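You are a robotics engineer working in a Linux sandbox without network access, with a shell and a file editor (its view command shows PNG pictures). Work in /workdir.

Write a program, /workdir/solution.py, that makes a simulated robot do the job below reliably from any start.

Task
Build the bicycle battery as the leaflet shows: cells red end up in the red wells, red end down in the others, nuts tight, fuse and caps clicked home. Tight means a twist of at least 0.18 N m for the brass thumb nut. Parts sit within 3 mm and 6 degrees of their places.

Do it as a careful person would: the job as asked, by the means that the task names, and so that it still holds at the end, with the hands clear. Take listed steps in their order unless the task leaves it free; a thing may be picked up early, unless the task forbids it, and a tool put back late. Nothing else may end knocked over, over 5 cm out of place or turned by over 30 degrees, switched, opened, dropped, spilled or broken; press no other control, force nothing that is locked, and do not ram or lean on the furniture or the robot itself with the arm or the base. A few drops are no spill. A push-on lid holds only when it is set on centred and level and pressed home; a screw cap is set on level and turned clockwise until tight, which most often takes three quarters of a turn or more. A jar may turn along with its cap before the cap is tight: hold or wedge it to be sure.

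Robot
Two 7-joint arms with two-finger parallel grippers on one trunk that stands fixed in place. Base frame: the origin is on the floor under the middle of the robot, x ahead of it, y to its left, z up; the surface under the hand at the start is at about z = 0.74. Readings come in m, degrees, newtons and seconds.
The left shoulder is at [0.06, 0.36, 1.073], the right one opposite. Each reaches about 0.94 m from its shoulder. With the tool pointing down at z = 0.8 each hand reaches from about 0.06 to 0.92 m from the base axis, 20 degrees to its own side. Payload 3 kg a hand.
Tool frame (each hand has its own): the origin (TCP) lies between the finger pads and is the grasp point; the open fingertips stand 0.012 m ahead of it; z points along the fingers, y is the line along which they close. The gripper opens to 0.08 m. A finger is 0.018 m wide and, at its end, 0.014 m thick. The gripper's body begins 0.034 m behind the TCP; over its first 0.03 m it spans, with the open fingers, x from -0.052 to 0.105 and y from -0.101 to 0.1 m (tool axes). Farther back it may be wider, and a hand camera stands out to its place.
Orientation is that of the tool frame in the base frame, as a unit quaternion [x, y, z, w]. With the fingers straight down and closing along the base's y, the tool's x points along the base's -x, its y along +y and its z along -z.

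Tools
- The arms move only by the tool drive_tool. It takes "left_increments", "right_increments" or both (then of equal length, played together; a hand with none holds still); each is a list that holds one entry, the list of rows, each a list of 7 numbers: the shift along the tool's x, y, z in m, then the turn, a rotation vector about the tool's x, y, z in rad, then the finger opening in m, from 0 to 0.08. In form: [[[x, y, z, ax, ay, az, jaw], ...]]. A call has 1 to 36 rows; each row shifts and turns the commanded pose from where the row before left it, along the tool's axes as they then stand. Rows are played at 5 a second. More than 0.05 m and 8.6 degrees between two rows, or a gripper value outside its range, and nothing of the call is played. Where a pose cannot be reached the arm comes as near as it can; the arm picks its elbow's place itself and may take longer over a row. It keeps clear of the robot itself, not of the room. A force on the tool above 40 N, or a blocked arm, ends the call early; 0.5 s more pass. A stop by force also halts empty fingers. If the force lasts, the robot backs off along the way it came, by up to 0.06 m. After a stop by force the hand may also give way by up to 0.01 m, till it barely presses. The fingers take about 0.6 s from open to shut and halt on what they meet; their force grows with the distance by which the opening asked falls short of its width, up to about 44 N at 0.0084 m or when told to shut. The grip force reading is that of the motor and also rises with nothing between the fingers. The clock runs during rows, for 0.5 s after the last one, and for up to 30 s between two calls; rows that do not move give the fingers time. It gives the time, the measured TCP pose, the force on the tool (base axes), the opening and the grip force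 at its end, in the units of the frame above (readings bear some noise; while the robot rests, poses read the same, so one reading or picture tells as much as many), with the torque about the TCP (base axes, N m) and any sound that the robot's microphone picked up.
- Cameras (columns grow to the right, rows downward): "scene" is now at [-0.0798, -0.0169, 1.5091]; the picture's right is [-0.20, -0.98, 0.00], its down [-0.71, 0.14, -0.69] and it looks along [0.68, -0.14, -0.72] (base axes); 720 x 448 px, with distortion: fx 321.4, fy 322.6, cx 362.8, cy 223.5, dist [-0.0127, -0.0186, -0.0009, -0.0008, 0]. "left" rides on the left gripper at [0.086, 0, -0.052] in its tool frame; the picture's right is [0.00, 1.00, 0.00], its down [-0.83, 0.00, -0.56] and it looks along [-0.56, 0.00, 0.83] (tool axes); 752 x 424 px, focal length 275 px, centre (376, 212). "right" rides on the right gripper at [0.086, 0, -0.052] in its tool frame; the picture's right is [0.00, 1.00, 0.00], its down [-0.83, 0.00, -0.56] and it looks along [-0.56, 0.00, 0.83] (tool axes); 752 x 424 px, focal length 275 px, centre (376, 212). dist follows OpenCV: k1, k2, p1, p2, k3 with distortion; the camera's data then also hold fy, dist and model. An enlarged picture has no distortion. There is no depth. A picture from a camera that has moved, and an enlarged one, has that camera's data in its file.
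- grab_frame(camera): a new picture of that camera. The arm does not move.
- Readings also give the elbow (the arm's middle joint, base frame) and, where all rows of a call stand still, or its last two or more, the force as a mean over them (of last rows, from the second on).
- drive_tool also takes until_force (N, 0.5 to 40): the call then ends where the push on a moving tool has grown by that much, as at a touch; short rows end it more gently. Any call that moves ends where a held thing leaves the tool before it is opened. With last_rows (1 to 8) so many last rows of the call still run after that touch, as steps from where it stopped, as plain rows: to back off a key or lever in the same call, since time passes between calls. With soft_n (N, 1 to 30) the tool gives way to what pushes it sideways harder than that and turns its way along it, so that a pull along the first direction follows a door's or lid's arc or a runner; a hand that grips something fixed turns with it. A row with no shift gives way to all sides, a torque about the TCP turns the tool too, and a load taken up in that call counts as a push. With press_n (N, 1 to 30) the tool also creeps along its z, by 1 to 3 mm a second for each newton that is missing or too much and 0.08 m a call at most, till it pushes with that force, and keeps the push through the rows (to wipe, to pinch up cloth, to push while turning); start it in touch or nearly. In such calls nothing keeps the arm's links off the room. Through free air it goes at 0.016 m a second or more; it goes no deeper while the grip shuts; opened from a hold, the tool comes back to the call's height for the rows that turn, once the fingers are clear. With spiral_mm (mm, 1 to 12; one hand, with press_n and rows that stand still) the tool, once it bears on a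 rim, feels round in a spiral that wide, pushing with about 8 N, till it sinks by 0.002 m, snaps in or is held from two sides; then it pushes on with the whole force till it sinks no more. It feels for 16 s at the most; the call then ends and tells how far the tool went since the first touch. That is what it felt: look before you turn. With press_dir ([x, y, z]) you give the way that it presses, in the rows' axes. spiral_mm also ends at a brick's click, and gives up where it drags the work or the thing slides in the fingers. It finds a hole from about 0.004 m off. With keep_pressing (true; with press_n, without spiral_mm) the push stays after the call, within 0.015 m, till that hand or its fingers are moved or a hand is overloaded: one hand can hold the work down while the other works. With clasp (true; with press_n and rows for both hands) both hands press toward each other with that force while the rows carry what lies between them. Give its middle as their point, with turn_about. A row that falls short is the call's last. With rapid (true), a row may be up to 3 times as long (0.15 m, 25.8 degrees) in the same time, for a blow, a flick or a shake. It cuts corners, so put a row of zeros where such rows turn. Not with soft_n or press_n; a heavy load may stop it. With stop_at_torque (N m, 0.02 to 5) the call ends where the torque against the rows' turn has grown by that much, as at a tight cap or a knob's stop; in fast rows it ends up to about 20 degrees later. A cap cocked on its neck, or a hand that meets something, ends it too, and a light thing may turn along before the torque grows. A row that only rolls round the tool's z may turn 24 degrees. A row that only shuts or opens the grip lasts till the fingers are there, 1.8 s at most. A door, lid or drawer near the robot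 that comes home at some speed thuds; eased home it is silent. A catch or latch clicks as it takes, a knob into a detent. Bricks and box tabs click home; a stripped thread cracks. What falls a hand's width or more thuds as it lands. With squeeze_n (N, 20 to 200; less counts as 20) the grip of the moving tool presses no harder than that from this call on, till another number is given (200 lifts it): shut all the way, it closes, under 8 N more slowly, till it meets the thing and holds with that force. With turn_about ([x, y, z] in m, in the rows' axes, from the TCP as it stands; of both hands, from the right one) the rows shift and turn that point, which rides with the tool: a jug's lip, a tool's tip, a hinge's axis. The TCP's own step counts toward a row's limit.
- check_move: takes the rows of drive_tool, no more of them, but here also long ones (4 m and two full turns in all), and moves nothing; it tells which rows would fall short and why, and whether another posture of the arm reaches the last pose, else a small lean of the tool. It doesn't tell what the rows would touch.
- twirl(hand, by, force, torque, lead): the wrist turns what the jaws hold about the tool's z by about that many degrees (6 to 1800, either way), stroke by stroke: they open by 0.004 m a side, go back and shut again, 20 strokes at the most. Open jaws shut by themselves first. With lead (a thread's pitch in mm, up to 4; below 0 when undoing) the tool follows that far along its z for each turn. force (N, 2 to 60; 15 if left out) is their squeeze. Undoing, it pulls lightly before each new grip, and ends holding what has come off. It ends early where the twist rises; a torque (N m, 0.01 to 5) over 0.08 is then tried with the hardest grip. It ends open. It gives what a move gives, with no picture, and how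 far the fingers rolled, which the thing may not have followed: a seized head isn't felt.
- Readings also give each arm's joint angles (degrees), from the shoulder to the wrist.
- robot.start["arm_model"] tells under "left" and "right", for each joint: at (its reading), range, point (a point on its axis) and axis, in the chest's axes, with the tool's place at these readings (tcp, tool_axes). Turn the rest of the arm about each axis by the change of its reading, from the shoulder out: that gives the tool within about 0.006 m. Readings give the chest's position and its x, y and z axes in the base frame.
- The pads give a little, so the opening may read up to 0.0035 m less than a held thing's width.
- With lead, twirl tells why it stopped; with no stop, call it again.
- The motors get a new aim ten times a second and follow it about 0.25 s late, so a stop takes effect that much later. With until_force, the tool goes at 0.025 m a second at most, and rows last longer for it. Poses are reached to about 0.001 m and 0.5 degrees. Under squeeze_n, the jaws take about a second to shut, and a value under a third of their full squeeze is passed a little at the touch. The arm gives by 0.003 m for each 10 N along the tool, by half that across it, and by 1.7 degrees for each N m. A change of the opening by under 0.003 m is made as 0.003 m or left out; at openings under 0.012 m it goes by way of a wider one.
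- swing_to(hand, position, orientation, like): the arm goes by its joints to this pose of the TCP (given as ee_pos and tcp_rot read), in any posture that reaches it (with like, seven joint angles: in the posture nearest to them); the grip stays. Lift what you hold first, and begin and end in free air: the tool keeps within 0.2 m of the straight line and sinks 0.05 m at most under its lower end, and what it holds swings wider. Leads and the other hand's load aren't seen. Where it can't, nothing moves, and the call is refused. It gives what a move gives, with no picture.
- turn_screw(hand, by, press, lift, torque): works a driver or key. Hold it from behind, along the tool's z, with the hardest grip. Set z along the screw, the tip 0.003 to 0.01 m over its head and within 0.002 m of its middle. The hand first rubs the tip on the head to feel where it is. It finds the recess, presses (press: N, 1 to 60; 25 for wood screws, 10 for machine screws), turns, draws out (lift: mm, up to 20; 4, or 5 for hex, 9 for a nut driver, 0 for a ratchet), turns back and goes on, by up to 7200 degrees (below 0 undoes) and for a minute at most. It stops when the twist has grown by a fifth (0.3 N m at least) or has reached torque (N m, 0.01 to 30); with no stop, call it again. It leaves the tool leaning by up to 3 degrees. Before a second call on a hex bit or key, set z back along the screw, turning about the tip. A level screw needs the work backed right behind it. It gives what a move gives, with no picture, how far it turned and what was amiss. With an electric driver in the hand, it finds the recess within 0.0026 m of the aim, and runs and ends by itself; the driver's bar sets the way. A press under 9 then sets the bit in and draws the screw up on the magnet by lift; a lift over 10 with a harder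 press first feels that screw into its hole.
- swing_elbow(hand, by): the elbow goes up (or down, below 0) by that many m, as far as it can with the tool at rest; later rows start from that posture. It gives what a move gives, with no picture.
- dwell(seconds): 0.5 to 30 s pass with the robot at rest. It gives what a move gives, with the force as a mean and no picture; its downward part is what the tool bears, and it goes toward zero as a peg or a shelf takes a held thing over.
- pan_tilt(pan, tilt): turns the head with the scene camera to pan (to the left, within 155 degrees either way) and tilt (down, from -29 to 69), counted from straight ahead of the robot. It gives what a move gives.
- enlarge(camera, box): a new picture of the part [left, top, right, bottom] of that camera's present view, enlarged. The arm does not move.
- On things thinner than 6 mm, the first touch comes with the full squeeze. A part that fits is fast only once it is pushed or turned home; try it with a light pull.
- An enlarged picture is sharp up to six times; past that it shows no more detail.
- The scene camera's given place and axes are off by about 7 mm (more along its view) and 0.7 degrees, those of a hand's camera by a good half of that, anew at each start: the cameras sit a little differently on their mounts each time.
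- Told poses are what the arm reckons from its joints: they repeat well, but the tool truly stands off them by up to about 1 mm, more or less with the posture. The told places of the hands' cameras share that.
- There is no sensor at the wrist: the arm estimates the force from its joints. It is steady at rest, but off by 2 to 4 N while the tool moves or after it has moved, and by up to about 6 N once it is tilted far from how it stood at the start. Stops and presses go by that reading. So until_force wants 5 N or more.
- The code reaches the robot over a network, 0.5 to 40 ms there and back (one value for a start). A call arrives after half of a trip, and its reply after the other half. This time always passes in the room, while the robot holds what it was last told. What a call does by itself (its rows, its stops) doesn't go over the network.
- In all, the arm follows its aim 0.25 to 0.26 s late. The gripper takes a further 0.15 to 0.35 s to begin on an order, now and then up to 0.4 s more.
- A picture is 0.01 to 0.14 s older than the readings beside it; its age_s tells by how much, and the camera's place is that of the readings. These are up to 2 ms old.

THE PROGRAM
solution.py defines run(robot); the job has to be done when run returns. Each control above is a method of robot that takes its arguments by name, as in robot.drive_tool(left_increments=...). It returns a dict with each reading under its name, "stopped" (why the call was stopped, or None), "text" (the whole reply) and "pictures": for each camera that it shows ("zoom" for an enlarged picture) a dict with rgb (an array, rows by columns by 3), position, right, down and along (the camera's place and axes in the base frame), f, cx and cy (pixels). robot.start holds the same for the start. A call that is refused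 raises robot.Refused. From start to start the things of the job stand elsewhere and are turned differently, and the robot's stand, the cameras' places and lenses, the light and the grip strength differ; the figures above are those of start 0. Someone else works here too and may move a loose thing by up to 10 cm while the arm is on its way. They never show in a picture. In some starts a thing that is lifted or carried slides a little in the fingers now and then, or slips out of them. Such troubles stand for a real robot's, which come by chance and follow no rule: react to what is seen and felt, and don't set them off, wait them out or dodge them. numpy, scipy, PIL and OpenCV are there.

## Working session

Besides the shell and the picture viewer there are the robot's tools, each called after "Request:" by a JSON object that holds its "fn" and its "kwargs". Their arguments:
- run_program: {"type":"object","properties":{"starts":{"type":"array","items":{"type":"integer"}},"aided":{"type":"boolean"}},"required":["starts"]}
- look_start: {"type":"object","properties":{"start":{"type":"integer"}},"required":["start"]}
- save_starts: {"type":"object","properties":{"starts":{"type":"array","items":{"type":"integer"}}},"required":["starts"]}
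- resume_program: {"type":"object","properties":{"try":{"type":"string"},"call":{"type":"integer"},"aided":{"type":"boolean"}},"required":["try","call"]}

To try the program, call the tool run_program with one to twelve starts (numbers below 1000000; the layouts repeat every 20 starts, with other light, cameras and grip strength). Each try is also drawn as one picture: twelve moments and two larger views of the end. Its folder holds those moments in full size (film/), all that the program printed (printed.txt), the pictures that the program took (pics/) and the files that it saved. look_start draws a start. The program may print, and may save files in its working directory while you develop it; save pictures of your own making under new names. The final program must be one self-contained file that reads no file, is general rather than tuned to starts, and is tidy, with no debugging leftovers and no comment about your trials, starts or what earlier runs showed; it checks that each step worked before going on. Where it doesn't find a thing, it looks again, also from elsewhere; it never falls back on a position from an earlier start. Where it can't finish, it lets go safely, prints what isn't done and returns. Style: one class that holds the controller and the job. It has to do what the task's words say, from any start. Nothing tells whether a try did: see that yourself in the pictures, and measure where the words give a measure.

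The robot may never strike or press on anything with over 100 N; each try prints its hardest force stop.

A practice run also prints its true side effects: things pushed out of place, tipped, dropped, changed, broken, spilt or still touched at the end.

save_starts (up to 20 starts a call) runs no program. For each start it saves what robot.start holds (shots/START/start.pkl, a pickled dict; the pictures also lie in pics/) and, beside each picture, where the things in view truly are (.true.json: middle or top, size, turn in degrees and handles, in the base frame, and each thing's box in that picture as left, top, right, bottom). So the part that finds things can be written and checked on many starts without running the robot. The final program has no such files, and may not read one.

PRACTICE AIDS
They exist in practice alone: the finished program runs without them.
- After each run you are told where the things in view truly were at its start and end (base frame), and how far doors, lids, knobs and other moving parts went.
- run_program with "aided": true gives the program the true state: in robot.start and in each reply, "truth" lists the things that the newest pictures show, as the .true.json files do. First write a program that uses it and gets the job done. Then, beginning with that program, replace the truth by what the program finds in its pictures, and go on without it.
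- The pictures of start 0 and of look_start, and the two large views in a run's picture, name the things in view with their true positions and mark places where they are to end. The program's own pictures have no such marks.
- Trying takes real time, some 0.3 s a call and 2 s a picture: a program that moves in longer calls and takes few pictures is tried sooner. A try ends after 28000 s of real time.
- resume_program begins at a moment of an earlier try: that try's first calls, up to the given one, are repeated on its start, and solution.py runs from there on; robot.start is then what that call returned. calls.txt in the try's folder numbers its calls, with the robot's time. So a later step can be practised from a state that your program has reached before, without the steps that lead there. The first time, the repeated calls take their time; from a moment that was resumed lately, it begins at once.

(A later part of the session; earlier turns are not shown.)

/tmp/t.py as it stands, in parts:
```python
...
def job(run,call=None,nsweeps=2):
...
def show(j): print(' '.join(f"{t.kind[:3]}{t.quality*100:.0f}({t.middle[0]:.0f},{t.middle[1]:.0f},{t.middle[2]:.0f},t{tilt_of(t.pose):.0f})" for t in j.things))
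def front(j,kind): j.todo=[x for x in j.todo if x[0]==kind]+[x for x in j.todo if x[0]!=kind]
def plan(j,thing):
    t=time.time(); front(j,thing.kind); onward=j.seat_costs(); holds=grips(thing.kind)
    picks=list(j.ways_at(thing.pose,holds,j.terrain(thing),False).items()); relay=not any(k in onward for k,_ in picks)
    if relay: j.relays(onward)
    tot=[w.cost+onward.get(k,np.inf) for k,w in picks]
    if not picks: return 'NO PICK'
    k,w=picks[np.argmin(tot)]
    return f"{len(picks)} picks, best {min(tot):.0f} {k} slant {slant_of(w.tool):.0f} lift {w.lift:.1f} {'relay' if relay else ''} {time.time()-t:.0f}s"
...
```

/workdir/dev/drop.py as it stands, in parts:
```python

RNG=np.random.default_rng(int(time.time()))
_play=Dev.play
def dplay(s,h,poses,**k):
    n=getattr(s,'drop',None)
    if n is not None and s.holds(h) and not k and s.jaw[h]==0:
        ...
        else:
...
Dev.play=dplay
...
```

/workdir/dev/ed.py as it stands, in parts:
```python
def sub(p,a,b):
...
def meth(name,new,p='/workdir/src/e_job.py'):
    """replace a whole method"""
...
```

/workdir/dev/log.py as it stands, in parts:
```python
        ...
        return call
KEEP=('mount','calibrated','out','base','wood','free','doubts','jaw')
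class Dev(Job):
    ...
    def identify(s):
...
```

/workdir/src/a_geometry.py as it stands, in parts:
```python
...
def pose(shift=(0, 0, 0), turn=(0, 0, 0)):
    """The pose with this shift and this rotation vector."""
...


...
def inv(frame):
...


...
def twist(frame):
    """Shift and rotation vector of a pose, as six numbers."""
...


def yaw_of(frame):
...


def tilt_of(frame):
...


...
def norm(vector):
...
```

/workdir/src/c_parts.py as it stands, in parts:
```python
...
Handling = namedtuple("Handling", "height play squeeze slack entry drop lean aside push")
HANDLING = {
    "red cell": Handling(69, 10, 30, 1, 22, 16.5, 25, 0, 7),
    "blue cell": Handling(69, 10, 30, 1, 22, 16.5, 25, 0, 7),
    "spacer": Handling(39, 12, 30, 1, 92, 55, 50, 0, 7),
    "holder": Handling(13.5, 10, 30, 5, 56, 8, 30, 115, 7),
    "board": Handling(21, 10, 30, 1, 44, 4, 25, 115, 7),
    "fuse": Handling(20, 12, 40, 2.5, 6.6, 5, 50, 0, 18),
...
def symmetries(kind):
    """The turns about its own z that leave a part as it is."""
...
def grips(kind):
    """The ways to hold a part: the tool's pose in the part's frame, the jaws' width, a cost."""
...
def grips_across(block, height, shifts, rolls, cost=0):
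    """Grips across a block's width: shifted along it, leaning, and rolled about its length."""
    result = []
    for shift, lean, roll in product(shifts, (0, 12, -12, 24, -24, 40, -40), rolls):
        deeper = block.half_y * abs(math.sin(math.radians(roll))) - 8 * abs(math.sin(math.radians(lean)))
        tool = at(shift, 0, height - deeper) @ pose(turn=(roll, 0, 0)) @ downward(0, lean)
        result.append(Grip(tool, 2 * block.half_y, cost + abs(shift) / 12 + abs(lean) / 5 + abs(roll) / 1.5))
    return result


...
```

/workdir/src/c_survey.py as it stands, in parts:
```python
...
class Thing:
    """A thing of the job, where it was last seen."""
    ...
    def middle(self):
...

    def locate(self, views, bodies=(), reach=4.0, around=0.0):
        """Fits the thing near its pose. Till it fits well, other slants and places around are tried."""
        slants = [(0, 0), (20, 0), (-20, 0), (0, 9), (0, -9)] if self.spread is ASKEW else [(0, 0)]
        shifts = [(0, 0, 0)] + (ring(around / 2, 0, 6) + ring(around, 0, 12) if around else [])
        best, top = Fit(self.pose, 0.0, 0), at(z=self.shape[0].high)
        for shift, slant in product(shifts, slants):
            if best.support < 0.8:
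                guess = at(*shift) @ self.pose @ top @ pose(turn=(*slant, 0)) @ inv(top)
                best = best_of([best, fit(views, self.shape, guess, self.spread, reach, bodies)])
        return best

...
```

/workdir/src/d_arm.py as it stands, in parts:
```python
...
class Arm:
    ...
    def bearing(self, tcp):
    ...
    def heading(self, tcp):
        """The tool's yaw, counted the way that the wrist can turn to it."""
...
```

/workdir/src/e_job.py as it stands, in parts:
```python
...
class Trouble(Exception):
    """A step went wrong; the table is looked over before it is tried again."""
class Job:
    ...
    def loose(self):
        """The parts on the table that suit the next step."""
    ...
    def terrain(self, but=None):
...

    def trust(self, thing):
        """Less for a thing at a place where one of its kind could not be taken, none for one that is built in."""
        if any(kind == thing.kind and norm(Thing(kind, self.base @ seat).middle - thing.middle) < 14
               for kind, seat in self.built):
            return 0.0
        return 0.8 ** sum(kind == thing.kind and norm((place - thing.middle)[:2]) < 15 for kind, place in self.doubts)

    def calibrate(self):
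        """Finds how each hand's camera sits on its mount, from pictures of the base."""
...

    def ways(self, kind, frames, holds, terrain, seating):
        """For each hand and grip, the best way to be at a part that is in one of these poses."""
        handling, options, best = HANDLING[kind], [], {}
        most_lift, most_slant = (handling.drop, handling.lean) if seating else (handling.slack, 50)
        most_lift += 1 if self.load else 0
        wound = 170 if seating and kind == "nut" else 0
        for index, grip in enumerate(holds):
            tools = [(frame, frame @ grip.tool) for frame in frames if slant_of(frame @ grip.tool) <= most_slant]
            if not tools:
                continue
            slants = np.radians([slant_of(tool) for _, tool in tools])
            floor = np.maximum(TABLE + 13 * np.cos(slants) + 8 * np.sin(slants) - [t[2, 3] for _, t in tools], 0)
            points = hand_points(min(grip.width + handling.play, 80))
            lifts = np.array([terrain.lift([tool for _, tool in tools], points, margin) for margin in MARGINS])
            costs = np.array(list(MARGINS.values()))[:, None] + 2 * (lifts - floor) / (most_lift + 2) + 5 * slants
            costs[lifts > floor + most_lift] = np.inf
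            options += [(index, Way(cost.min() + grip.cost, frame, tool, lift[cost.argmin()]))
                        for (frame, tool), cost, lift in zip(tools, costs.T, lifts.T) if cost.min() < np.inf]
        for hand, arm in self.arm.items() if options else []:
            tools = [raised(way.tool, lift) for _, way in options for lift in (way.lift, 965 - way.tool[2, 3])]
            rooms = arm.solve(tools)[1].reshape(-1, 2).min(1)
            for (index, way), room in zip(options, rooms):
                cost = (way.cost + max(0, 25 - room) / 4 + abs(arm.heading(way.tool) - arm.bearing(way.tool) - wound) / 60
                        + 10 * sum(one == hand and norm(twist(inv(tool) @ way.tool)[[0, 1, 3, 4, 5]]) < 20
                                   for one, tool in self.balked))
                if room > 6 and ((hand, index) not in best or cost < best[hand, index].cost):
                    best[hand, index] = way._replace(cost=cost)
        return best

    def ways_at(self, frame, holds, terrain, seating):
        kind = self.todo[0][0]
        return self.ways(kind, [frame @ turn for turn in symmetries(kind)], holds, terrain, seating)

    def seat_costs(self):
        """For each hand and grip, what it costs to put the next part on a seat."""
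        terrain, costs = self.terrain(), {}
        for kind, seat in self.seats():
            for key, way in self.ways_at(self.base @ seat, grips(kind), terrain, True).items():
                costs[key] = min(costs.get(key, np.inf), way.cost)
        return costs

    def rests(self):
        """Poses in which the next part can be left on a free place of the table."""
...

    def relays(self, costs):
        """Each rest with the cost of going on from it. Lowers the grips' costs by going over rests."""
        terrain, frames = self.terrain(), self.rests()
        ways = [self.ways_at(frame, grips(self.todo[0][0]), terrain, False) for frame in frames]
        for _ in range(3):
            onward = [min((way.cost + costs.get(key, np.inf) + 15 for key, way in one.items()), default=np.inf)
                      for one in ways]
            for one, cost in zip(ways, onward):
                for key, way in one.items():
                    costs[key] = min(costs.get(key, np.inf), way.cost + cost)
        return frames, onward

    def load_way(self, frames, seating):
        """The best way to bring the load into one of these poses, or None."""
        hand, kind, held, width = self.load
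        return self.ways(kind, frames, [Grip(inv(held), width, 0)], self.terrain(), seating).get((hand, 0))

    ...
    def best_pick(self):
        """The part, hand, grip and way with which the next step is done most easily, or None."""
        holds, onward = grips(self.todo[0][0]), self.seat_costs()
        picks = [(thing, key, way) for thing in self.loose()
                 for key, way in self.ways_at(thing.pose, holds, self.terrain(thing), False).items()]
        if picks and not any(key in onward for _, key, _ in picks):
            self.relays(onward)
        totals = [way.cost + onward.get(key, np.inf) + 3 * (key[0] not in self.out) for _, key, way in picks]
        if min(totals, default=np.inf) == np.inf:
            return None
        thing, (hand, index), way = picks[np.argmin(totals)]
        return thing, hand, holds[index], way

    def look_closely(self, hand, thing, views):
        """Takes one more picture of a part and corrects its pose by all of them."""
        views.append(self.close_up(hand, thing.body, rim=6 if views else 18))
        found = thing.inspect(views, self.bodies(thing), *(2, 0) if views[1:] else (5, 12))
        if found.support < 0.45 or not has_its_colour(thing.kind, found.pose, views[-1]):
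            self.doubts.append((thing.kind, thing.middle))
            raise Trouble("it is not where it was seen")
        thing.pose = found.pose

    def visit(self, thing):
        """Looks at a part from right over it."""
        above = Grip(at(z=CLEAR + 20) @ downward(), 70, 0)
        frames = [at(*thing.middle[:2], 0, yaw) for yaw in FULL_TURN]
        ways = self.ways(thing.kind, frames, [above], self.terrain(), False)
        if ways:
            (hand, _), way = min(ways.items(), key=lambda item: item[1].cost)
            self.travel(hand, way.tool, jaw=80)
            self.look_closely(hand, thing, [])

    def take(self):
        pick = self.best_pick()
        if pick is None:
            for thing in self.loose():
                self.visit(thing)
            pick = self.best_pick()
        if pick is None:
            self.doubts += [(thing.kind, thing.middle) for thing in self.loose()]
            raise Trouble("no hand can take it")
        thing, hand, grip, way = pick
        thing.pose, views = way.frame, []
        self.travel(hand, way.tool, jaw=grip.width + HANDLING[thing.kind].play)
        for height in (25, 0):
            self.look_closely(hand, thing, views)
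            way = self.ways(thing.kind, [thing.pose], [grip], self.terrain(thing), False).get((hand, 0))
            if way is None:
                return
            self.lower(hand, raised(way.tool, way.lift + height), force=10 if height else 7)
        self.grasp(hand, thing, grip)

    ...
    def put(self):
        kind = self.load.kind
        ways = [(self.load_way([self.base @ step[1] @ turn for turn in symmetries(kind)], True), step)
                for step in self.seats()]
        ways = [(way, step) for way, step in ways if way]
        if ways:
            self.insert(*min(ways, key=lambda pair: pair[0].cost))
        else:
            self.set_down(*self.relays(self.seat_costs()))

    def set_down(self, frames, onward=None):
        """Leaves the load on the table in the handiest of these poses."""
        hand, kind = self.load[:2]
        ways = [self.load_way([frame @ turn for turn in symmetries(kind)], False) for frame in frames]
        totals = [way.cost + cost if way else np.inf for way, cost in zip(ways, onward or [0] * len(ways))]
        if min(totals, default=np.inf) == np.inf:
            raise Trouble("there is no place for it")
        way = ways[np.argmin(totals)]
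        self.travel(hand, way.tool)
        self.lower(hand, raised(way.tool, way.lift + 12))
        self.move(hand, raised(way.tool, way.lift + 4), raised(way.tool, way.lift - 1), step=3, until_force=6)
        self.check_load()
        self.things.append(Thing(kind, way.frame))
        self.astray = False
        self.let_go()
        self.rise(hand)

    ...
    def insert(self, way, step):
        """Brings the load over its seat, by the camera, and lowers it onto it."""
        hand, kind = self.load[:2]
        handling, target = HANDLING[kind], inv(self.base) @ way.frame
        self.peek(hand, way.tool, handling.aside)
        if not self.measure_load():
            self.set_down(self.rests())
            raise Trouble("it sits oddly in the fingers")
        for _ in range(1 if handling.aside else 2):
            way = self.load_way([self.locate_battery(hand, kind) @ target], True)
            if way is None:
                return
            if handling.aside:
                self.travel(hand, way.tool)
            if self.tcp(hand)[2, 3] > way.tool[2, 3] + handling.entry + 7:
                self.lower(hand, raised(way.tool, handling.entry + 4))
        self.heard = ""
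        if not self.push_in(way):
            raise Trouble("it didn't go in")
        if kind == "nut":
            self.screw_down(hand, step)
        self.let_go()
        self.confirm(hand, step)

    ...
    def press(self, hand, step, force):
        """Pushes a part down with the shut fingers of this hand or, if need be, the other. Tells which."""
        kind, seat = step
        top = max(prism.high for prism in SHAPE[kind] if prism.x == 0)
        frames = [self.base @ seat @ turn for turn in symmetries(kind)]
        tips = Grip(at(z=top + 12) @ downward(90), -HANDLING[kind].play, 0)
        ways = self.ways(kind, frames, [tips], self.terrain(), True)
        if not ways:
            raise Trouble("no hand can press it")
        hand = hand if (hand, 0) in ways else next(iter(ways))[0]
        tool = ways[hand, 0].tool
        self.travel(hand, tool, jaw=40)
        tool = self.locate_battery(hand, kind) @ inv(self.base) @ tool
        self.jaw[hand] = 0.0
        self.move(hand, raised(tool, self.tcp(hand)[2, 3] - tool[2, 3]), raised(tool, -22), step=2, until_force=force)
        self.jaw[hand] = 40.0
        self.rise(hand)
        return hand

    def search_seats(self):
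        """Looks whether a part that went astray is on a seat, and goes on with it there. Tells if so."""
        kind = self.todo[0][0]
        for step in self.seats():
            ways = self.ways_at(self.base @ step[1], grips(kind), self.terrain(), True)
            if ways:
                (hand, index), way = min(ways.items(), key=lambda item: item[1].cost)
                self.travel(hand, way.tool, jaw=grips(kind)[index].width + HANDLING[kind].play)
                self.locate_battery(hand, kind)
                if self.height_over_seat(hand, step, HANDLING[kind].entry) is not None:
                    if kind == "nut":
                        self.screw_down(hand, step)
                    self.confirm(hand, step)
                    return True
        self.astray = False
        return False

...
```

```bash
cd /workdir && cat > /tmp/e.py <<'E'
exec(open('/workdir/dev/ed.py').read())
meth('trust','''
    def trust(self, thing):
        """Less for a part that lies, or where one like it could not be taken; none for one that is built in."""
        if any(thing.is_like(Thing(kind, self.base @ seat)) for kind, seat in self.built):
            return 0.0
        lies = thing.kind not in ("fuse", "leaflet") and tilt_of(thing.pose) > 45
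        return 0.85 ** lies * 0.8 ** sum(map(thing.is_like, self.doubts))
''')
sub(S,'''    def locate(self, views, bodies=()''','''    def is_like(self, other):
        """Whether the other is of this kind and in much the same place and attitude."""
        return (self.kind == other.kind and norm(self.middle - other.middle) < 14
                and self.pose[:3, 2] @ other.pose[:3, 2] > 0.7)

    def locate(self, views, bodies=()''')
sub(J,'''            self.doubts.append((thing.kind, thing.middle))
            raise Trouble("it is not where''','''            self.doubts.append(thing)
            raise Trouble("it is not where''')
sub(J,'''self.doubts += [(thing.kind, thing.middle) for thing in self.loose()]''','''self.doubts += self.loose()''')
sub(J,'''            self.doubts.append((thing.kind, thing.middle))
            self.set_jaw''','''            self.doubts.append(thing)
            self.set_jaw''')
sub(P,'"board": Handling(21, 10, 30, 1, 44','"board": Handling(21, 10, 30, 3, 44')
sub(P,"(0, 12, -12, 24, -24, 40, -40), rolls","(0, 12, -12, 24, -24, 36, -36, 48, -48), rolls")
sub('/workdir/dev/log.py',"'free','doubts','jaw')","'free','jaw')")
E
python3 /tmp/e.py && ./mk && cat dev/rd.py | head -30 && cp dev/oj.py /tmp/t.py && cat >> /tmp/t.py <<'E'
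for run in ['024_start63','024_start66','024_start70']:
    j=job(run,None,4); t=time.time(); print(run,dict(+j.identify()),time.time()-t); show(j)
    for th in j.things:
        if th.kind!='leaflet' and (tilt_of(th.pose)>3): print('  ',th.kind,th.middle.round(),round(tilt_of(th.pose)),plan(j,th))
j=job('022_start69'); print(dict(+j.identify())); show(j)
for th in j.things:
    if th.kind=='board': print(plan(j,th))
E
python3 /tmp/t.py
```

```text
import sys,pickle,glob; sys.path.insert(0,'/workdir/dev'); sys.path.insert(0,'/workdir')
from mont import mont
open('/tmp/all.py','w').write(''.join(open(f).read() for f in sorted(glob.glob('/workdir/src/*.py')))) if 0 else None
for _f in sorted(glob.glob('/workdir/src/*.py')): exec(compile(open(_f).read(),_f,'exec'))
np.set_printoptions(precision=2, suppress=True, linewidth=200)
def mkview(d):
    v=View.__new__(View); v.__dict__.update(d); v.rgb=v.rgb.astype(np.float32); return v
def rd(run):
    L=pickle.load(open(glob.glob(f'/workdir/runs/{run}*/log.pkl')[0],'rb'))
    for l in L: l['v']=mkview(l['view'])
    return L
def u8(v): return np.clip(v.rgb,0,255).astype(np.uint8)
def over(v,items,bodies=(),im=None,col=(0,255,255)):
    im=u8(v) if im is None else im
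    for frame,shape in items:
        _,px,_=v.edges(frame,shape,bodies)
        for u in px: cv2.circle(im,tuple(np.round(u*16).astype(int)),14,col,-1,cv2.LINE_AA,4)
    return im
from scipy.optimize import least_squares
def pfit(views,model,x0,sc,ks=(10,7,5,3,3),bodies=()):
    """model(x)->(frame,shape); generic parameter fit through per-edge point tracking"""
    x=np.array(x0,float); sc=np.array(sc,float); x0=x.copy()
    def pts(x,v,mask=None,gap=None,counts=None):
        frame,shape=model(x); eye=carry(inv(frame),v.camera[:3,3])
        return frame,shape,eye
    for k in ks:
        obs=[]
        frame,shape=model(x)
        for v in views:
            P,px,n=v.edges(frame,shape,bodies)
024_start63 {'base': 1} 21.824284315109253
lea67(858,42,874,t57) boa99(555,-137,750,t13) hol86(502,44,761,t0) cov43(655,-35,794,t0) red94(554,274,778,t0) red89(602,259,779,t0) blu86(589,214,780,t0) blu83(541,229,780,t0) red81(630,347,779,t0) red77(567,317,778,t0) blu75(581,361,780,t0) blu69(642,390,780,t0) blu68(594,404,779,t0) red58(603,308,778,t0) nut99(488,178,746,t0) cap96(451,-13,747,t0) nut96(448,205,746,t0) spa94(495,132,758,t0) cap92(538,112,747,t0) spa90(493,488,758,t0) fus83(343,-175,743,t90)
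   board [ 555. -137.  750.] 13 59 picks, best 38 ('left', 45) slant 13 lift 2.7  0s
   fuse [ 343. -175.  743.] 90 68 picks, best inf ('left', 4) slant 45 lift 12.3 relay 2s
024_start66 {'cap': 1} 18.287341594696045
lea65(935,90,875,t57) hol97(432,-135,744,t6) boa91(525,-273,762,t1) cov71(658,-110,793,t0) red93(671,245,778,t0) red89(694,205,778,t0) blu84(717,166,779,t0) blu81(648,285,780,t0) red79(713,271,779,t0) red78(691,311,778,t0) blu77(762,192,779,t0) blu75(624,326,779,t0) blu65(667,351,779,t0) red84(751,84,751,t90) cap95(582,63,747,t0) spa94(522,103,758,t0) fus93(463,0,761,t1) spa96(462,413,748,t90) nut92(591,86,752,t90) nut69(471,114,746,t0)
   holder [ 432. -135.  744.] 6 207 picks, best inf ('left', 0) slant 6 lift 5.5 relay 3s
   red cell [751.  84. 751.] 90 NO PICK
   spacer [462. 413. 748.] 90 5 picks, best 25 ('left', 4) slant 45 lift 6.8  0s
   nut [591.  86. 752.] 90 4 picks, best inf ('left', 9) slant 0 lift 0.9 relay 1s
024_start70 {} 18.0374653339386
lea69(840,99,875,t58) hol74(458,-376,759,t7) boa50(659,-0,746,t1) cov43(614,-69,795,t0) red96(503,227,779,t0) red96(552,223,779,t0) blu85(549,177,779,t0) red80(558,269,779,t0) blu79(499,182,779,t0) red79(563,315,779,t0) red71(518,289,778,t0) blu58(512,319,780,t0) blu58(516,367,779,t0) blu57(567,361,779,t0) cap98(485,57,747,t0) fus90(475,-71,743,t90) spa90(462,292,758,t0) nut86(383,20,746,t0) nut85(400,167,746,t0) spa98(389,319,748,t90) cap76(418,-63,747,t0)
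   holder [ 458. -376.  759.] 7 180 picks, best 25 ('right', 185) slant 5 lift 0.0  0s
   fuse [475. -71. 743.] 90 39 picks, best inf ('left', 7) slant 45 lift 12.3 relay 1s
   spacer [389. 319. 748.] 90 9 picks, best 61 ('left', 6) slant 0 lift 4.9 relay 1s
{}
lea67(856,76,874,t57) boa93(641,-197,750,t10) cov73(740,-257,793,t0) red87(572,273,778,t0) red84(523,281,779,t0) red78(580,318,778,t0) blu78(596,407,779,t0) blu77(564,227,779,t0) red74(531,327,778,t0) red74(588,363,778,t0) blu73(514,236,779,t0) blu71(547,416,779,t0) blu63(539,370,780,t0) cap98(432,-95,747,t0) nut95(505,158,746,t0) cap93(358,13,747,t0) nut89(367,203,746,t0) fus75(348,-199,743,t90)
3 picks, best inf ('left', 109) slant 23 lift 3.0 relay 2s
```

```bash
cd /workdir && cp dev/oj.py /tmp/t.py && cat >> /tmp/t.py <<'E'
j=job('022_start69'); print(dict(+j.identify()),[k for k,_ in j.todo],j.base[:2,3],yaw_of(j.base))
th=[t for t in j.things if t.kind=='board'][0]
c=j.seat_costs(); print(len(c),min(c.values(),default=None))
print(len(j.rests()))
f,o=j.relays(c); print(np.round(o),len(c))
print(j.ways_at(th.pose,grips('board'),j.terrain(th),False).keys())
j=job('024_start66',None,4); j.identify(); print(j.base[:2,3],yaw_of(j.base))
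for k in ['holder','nut','red cell']:
    front(j,k); print(k,len(j.seat_costs()),len(j.rests()))
E
python3 /tmp/t.py
```

```text
{} ['red cell', 'red cell', 'red cell', 'red cell', 'red cell', 'blue cell', 'blue cell', 'blue cell', 'blue cell', 'blue cell', 'board', 'fuse', 'cover', 'nut', 'nut', 'cap', 'cap'] [633.09 -63.5 ] 87.42416147934028
2 2.527689960426564
36
[ 19.  98.  88.  88.  97.  97.  58.  87.  98.  19.  88.  88.  58.  87.  58.  57.  59.  88.  19. 104.  88. 100.  98. 103.  87.  99.  98.  19. 100.  91.  89.  96.  99.  90.  90.  96.] 20
dict_keys([('left', 61), ('left', 66), ('left', 67), ('left', 103), ('left', 109), ('left', 114), ('left', 115), ('left', 116), ('left', 120), ('left', 121), ('left', 122), ('left', 128), ('left', 132), ('left', 134), ('left', 138), ('left', 139), ('left', 140), ('left', 144), ('left', 145), ('left', 146), ('right', 103), ('right', 109), ('right', 114), ('right', 115), ('right', 126), ('right', 128), ('right', 132), ('right', 134), ('right', 138), ('right', 139), ('right', 140), ('right', 144), ('right', 146)])
[661.92 -37.51] -13.976675280673994
holder 0 16
nut 2 36
red cell 6 36
```

```bash
cd /workdir && cp dev/oj.py /tmp/t.py && cat >> /tmp/t.py <<'E'
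j=job('022_start69'); j.identify(); front(j,'board')
th=[t for t in j.things if t.kind=='board'][0]
c=j.seat_costs(); print(len(c),min(c.values(),default=None),[k for k in c])
print(len(j.rests()))
f,o=j.relays(c); print(np.round(o),len(c))
G=grips('board')
for k,w in j.ways_at(th.pose,G,j.terrain(th),False).items(): print(k,twist(G[k[1]].tool),w.cost,w.lift,c.get(k))
E
python3 /tmp/t.py
```

```text
62 0.9384158305441915 [('left', 0), ('left', 1), ('left', 2), ('left', 3), ('left', 9), ('left', 10), ('left', 11), ('left', 12), ('left', 13), ('left', 18), ('left', 21), ('left', 24), ('left', 27), ('left', 45), ('left', 48), ('left', 54), ('left', 72), ('left', 75), ('left', 78), ('left', 81), ('left', 84), ('left', 99), ('left', 102), ('left', 105), ('left', 108), ('left', 111), ('left', 126), ('left', 129), ('left', 132), ('left', 135), ('left', 138), ('right', 0), ('right', 1), ('right', 2), ('right', 3), ('right', 9), ('right', 10), ('right', 11), ('right', 12), ('right', 13), ('right', 18), ('right', 21), ('right', 24), ('right', 27), ('right', 45), ('right', 48), ('right', 54), ('right', 72), ('right', 75), ('right', 78), ('right', 81), ('right', 84), ('right', 99), ('right', 102), ('right', 105), ('right', 108), ('right', 111), ('right', 126), ('right', 129), ('right', 132), ('right', 135), ('right', 138)]
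16
[23. 17. 17. 17. 16. 17. 17. 17. 16. 17. 17. 17. 16. 17. 17. 17.] 102
('left', 109) [  68.      0.     11.67    3.18 -155.36  -14.96] 45.079774519476224 2.971030762070882 None
('left', 140) [-68.     0.    11.67  -3.18 155.36 -14.96] 44.97132227345602 2.971030762070882 None
('right', 140) [-68.     0.    11.67  -3.18 155.36 -14.96] 40.31486506102324 2.971030762070882 None
```

```bash
cd /workdir && cat > /tmp/e.py <<'E'
exec(open('/workdir/dev/ed.py').read())
s=open(J).read()
a=s.index('    def ways(self'); b=s.index('        for index, grip in enumerate(holds):')
s=s[:a]+'''    def ways(self, kind, frames, holds, terrain, aim):
        """For each hand and grip, the best way to "take", "leave" or "seat" a part in one of these poses."""
        handling, options, best = HANDLING[kind], [], {}
        easy_lift, most_slant = (handling.drop, handling.lean) if aim == "seat" else (handling.slack, 50)
        most_lift = (10 if aim == "leave" else easy_lift) + (self.load is not None)
        wound = 170 if (aim, kind) == ("seat", "nut") else 0
'''+s[b:]
s=s.replace("2 * (lifts - floor) / (most_lift + 2)","2 * (lifts - floor) / (easy_lift + 2)")
s=s.replace('''                cost = (way.cost + max(0, 25 - room) / 4 + abs(arm.heading(way.tool) - arm.bearing(way.tool) - wound) / 60
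                        + 10 * sum(one == hand and norm(twist(inv(tool) @ way.tool)[[0, 1, 3, 4, 5]]) < 20
                                   for one, tool in self.balked))
''','''                wrist = abs(arm.heading(way.tool) - arm.bearing(way.tool) - wound)
                failures = sum(one == hand and norm(twist(inv(tool) @ way.tool)[[0, 1, 3, 4, 5]]) < 20
                               for one, tool in self.balked)
                cost = way.cost + max(0, 25 - room) / 4 + wrist / 60 + 10 * failures
''')
open(J,'w').write(s)
sub(J,"def ways_at(self, frame, holds, terrain, seating):","def ways_at(self, frame, holds, terrain, aim):")
sub(J,"symmetries(kind)], holds, terrain, seating)","symmetries(kind)], holds, terrain, aim)")
sub(J,"grips(kind), terrain, True).items()",'grips(kind), terrain, "seat").items()')
meth('relays','''
    def relays(self, costs):
        """Each rest with the cost of going on from it. Lowers the grips' costs by going over rests."""
        terrain, frames, holds = self.terrain(), self.rests(), grips(self.todo[0][0])
        takes, leaves = ([self.ways_at(frame, holds, terrain, aim) for frame in frames] for aim in ("take", "leave"))
        for _ in range(3):
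            onward = [min((way.cost + costs.get(key, np.inf) + 15 for key, way in ways.items()), default=np.inf)
                      for ways in takes]
            for ways, cost in zip(leaves, onward):
                for key, way in ways.items():
                    costs[key] = min(costs.get(key, np.inf), way.cost + cost)
        return frames, onward
''')
sub(J,"def load_way(self, frames, seating):","def load_way(self, frames, aim):")
sub(J,"self.terrain(), seating).get","self.terrain(), aim).get")
sub(J,"self.terrain(thing), False).items()",'self.terrain(thing), "take").items()')
sub(J,"[above], self.terrain(), False)",'[above], self.terrain(), "take")')
sub(J,"self.terrain(thing), False).get",'self.terrain(thing), "take").get')
sub(J,"symmetries(kind)], True), step)",'symmetries(kind)], "seat"), step)')
sub(J,"symmetries(kind)], False) for",'symmetries(kind)], "leave") for')
sub(J,"@ target], True)",'@ target], "seat")')
sub(J,"[tips], self.terrain(), True)",'[tips], self.terrain(), "seat")')
sub(J,"grips(kind), self.terrain(), True)",'grips(kind), self.terrain(), "seat")')
sub('/workdir/dev/oj.py',"j.terrain(thing),False)","j.terrain(thing),'take')")
E
python3 /tmp/e.py && ./mk && grep -n "True)\|False)" src/e_job.py; cp dev/oj.py /tmp/t.py && cat >> /tmp/t.py <<'E'
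j=job('022_start69'); j.identify()
for th in j.things:
    if th.kind in('board','fuse','nut','cap'): print(th.kind,plan(j,th))
for run in ['024_start63','024_start66','024_start70']:
    j=job(run,None,4); j.identify(); j.things=[t for t in j.things if t.kind!='cover']
    for th in j.things:
        if th.kind!='leaflet' and (tilt_of(th.pose)>3): print('  ',th.kind,th.middle.round(),round(tilt_of(th.pose)),plan(j,th))
E
python3 /tmp/t.py
```

```text
185:    def travel(self, hand, goal, jaw=None, parking=False):
209:        self.travel(hand, at(330, HANDS[hand] * 560, 1150) @ downward(HANDS[hand] * 30), parking=True)
563:            self.move(hand, *[raised(way.tool, height) for height in sorted(heights, reverse=True)],
board 3 picks, best 90 ('right', 140) slant 23 lift 3.0 relay 4s
cap 8 picks, best 2 ('left', 0) slant 0 lift 0.0  0s
nut 8 picks, best 4 ('right', 0) slant 0 lift 0.0  0s
cap 8 picks, best 2 ('left', 0) slant 0 lift 0.0  0s
nut 8 picks, best 3 ('right', 0) slant 0 lift 0.0  0s
fuse 60 picks, best 55 ('left', 6) slant 0 lift 10.4 relay 3s
   board [ 555. -137.  750.] 13 178 picks, best 3 ('right', 0) slant 13 lift 0.6  0s
   fuse [ 343. -175.  743.] 90 68 picks, best 27 ('left', 4) slant 45 lift 12.3  0s
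   holder [ 432. -135.  744.] 6 207 picks, best 3 ('left', 0) slant 6 lift 5.5  0s
   red cell [751.  84. 751.] 90 2 picks, best 90 ('left', 10) slant 45 lift 4.3 relay 2s
   spacer [462. 413. 748.] 90 5 picks, best 24 ('left', 4) slant 45 lift 6.8  0s
   nut [591.  86. 752.] 90 4 picks, best inf ('left', 9) slant 0 lift 0.9 relay 3s
   holder [ 458. -376.  759.] 7 182 picks, best 6 ('right', 0) slant 7 lift 4.5  0s
   fuse [475. -71. 743.] 90 45 picks, best 63 ('right', 41) slant 0 lift 10.4 relay 3s
   spacer [389. 319. 748.] 90 9 picks, best 59 ('right', 6) slant 0 lift 4.9 relay 2s
```

```bash
cd /workdir && grep -n '"take"\|"leave"\|"seat"' src/e_job.py | head -30 && python3 -m pyflakes solution.py 2>/dev/null | head; awk 'length>120' solution.py | head
```

```text
321:        """For each hand and grip, the best way to "take", "leave" or "seat" a part in one of these poses."""
323:        easy_lift, most_slant = (handling.drop, handling.lean) if aim == "seat" else (handling.slack, 50)
324:        most_lift = (10 if aim == "leave" else easy_lift) + (self.load is not None)
325:        wound = 170 if (aim, kind) == ("seat", "nut") else 0
358:            for key, way in self.ways_at(self.base @ seat, grips(kind), terrain, "seat").items():
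382:        takes, leaves = ([self.ways_at(frame, holds, terrain, aim) for frame in frames] for aim in ("take", "leave"))
402:                 for key, way in self.ways_at(thing.pose, holds, self.terrain(thing), "take").items()]
424:        ways = self.ways(thing.kind, frames, [above], self.terrain(), "take")
444:            way = self.ways(thing.kind, [thing.pose], [grip], self.terrain(thing), "take").get((hand, 0))
494:        ways = [(self.load_way([self.base @ step[1] @ turn for turn in symmetries(kind)], "seat"), step)
505:        ways = [self.load_way([frame @ turn for turn in symmetries(kind)], "leave") for frame in frames]
540:            way = self.load_way([self.locate_battery(hand, kind) @ target], "seat")
613:        ways = self.ways(kind, frames, [tips], self.terrain(), "seat")
630:            ways = self.ways_at(self.base @ step[1], grips(kind), self.terrain(), "seat")
```

```bash
cd /workdir && cat > dev/drops.py <<'E'
PLAN=['red cell','red cell','blue cell','spacer','spacer','holder','board','fuse','cover','nut','nut','cap','cap']
def EXPERIMENT(j):
    dropped=set(); adv,gr,cf=j.advance,j.grasp,j.confirm
    def front():
        if len(j.built)==len(PLAN): raise Stop
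        kind=PLAN[len(j.built)]; j.todo=[x for x in j.todo if x[0]==kind]+[x for x in j.todo if x[0]!=kind]
    def confirm(h,step): j.drop=None; cf(h,step); front()
    def grasp(h,thing,grip):
        if len(j.built) not in dropped: dropped.add(len(j.built)); j.drop=int(RNG.integers(4,14))
        gr(h,thing,grip)
    j.confirm,j.grasp=confirm,grasp; front()
    try: j.run()
    except Stop: print('PART DONE')
E
./mk dev/log.py dev/drop.py dev/drops.py
```

```text
(no output)
```

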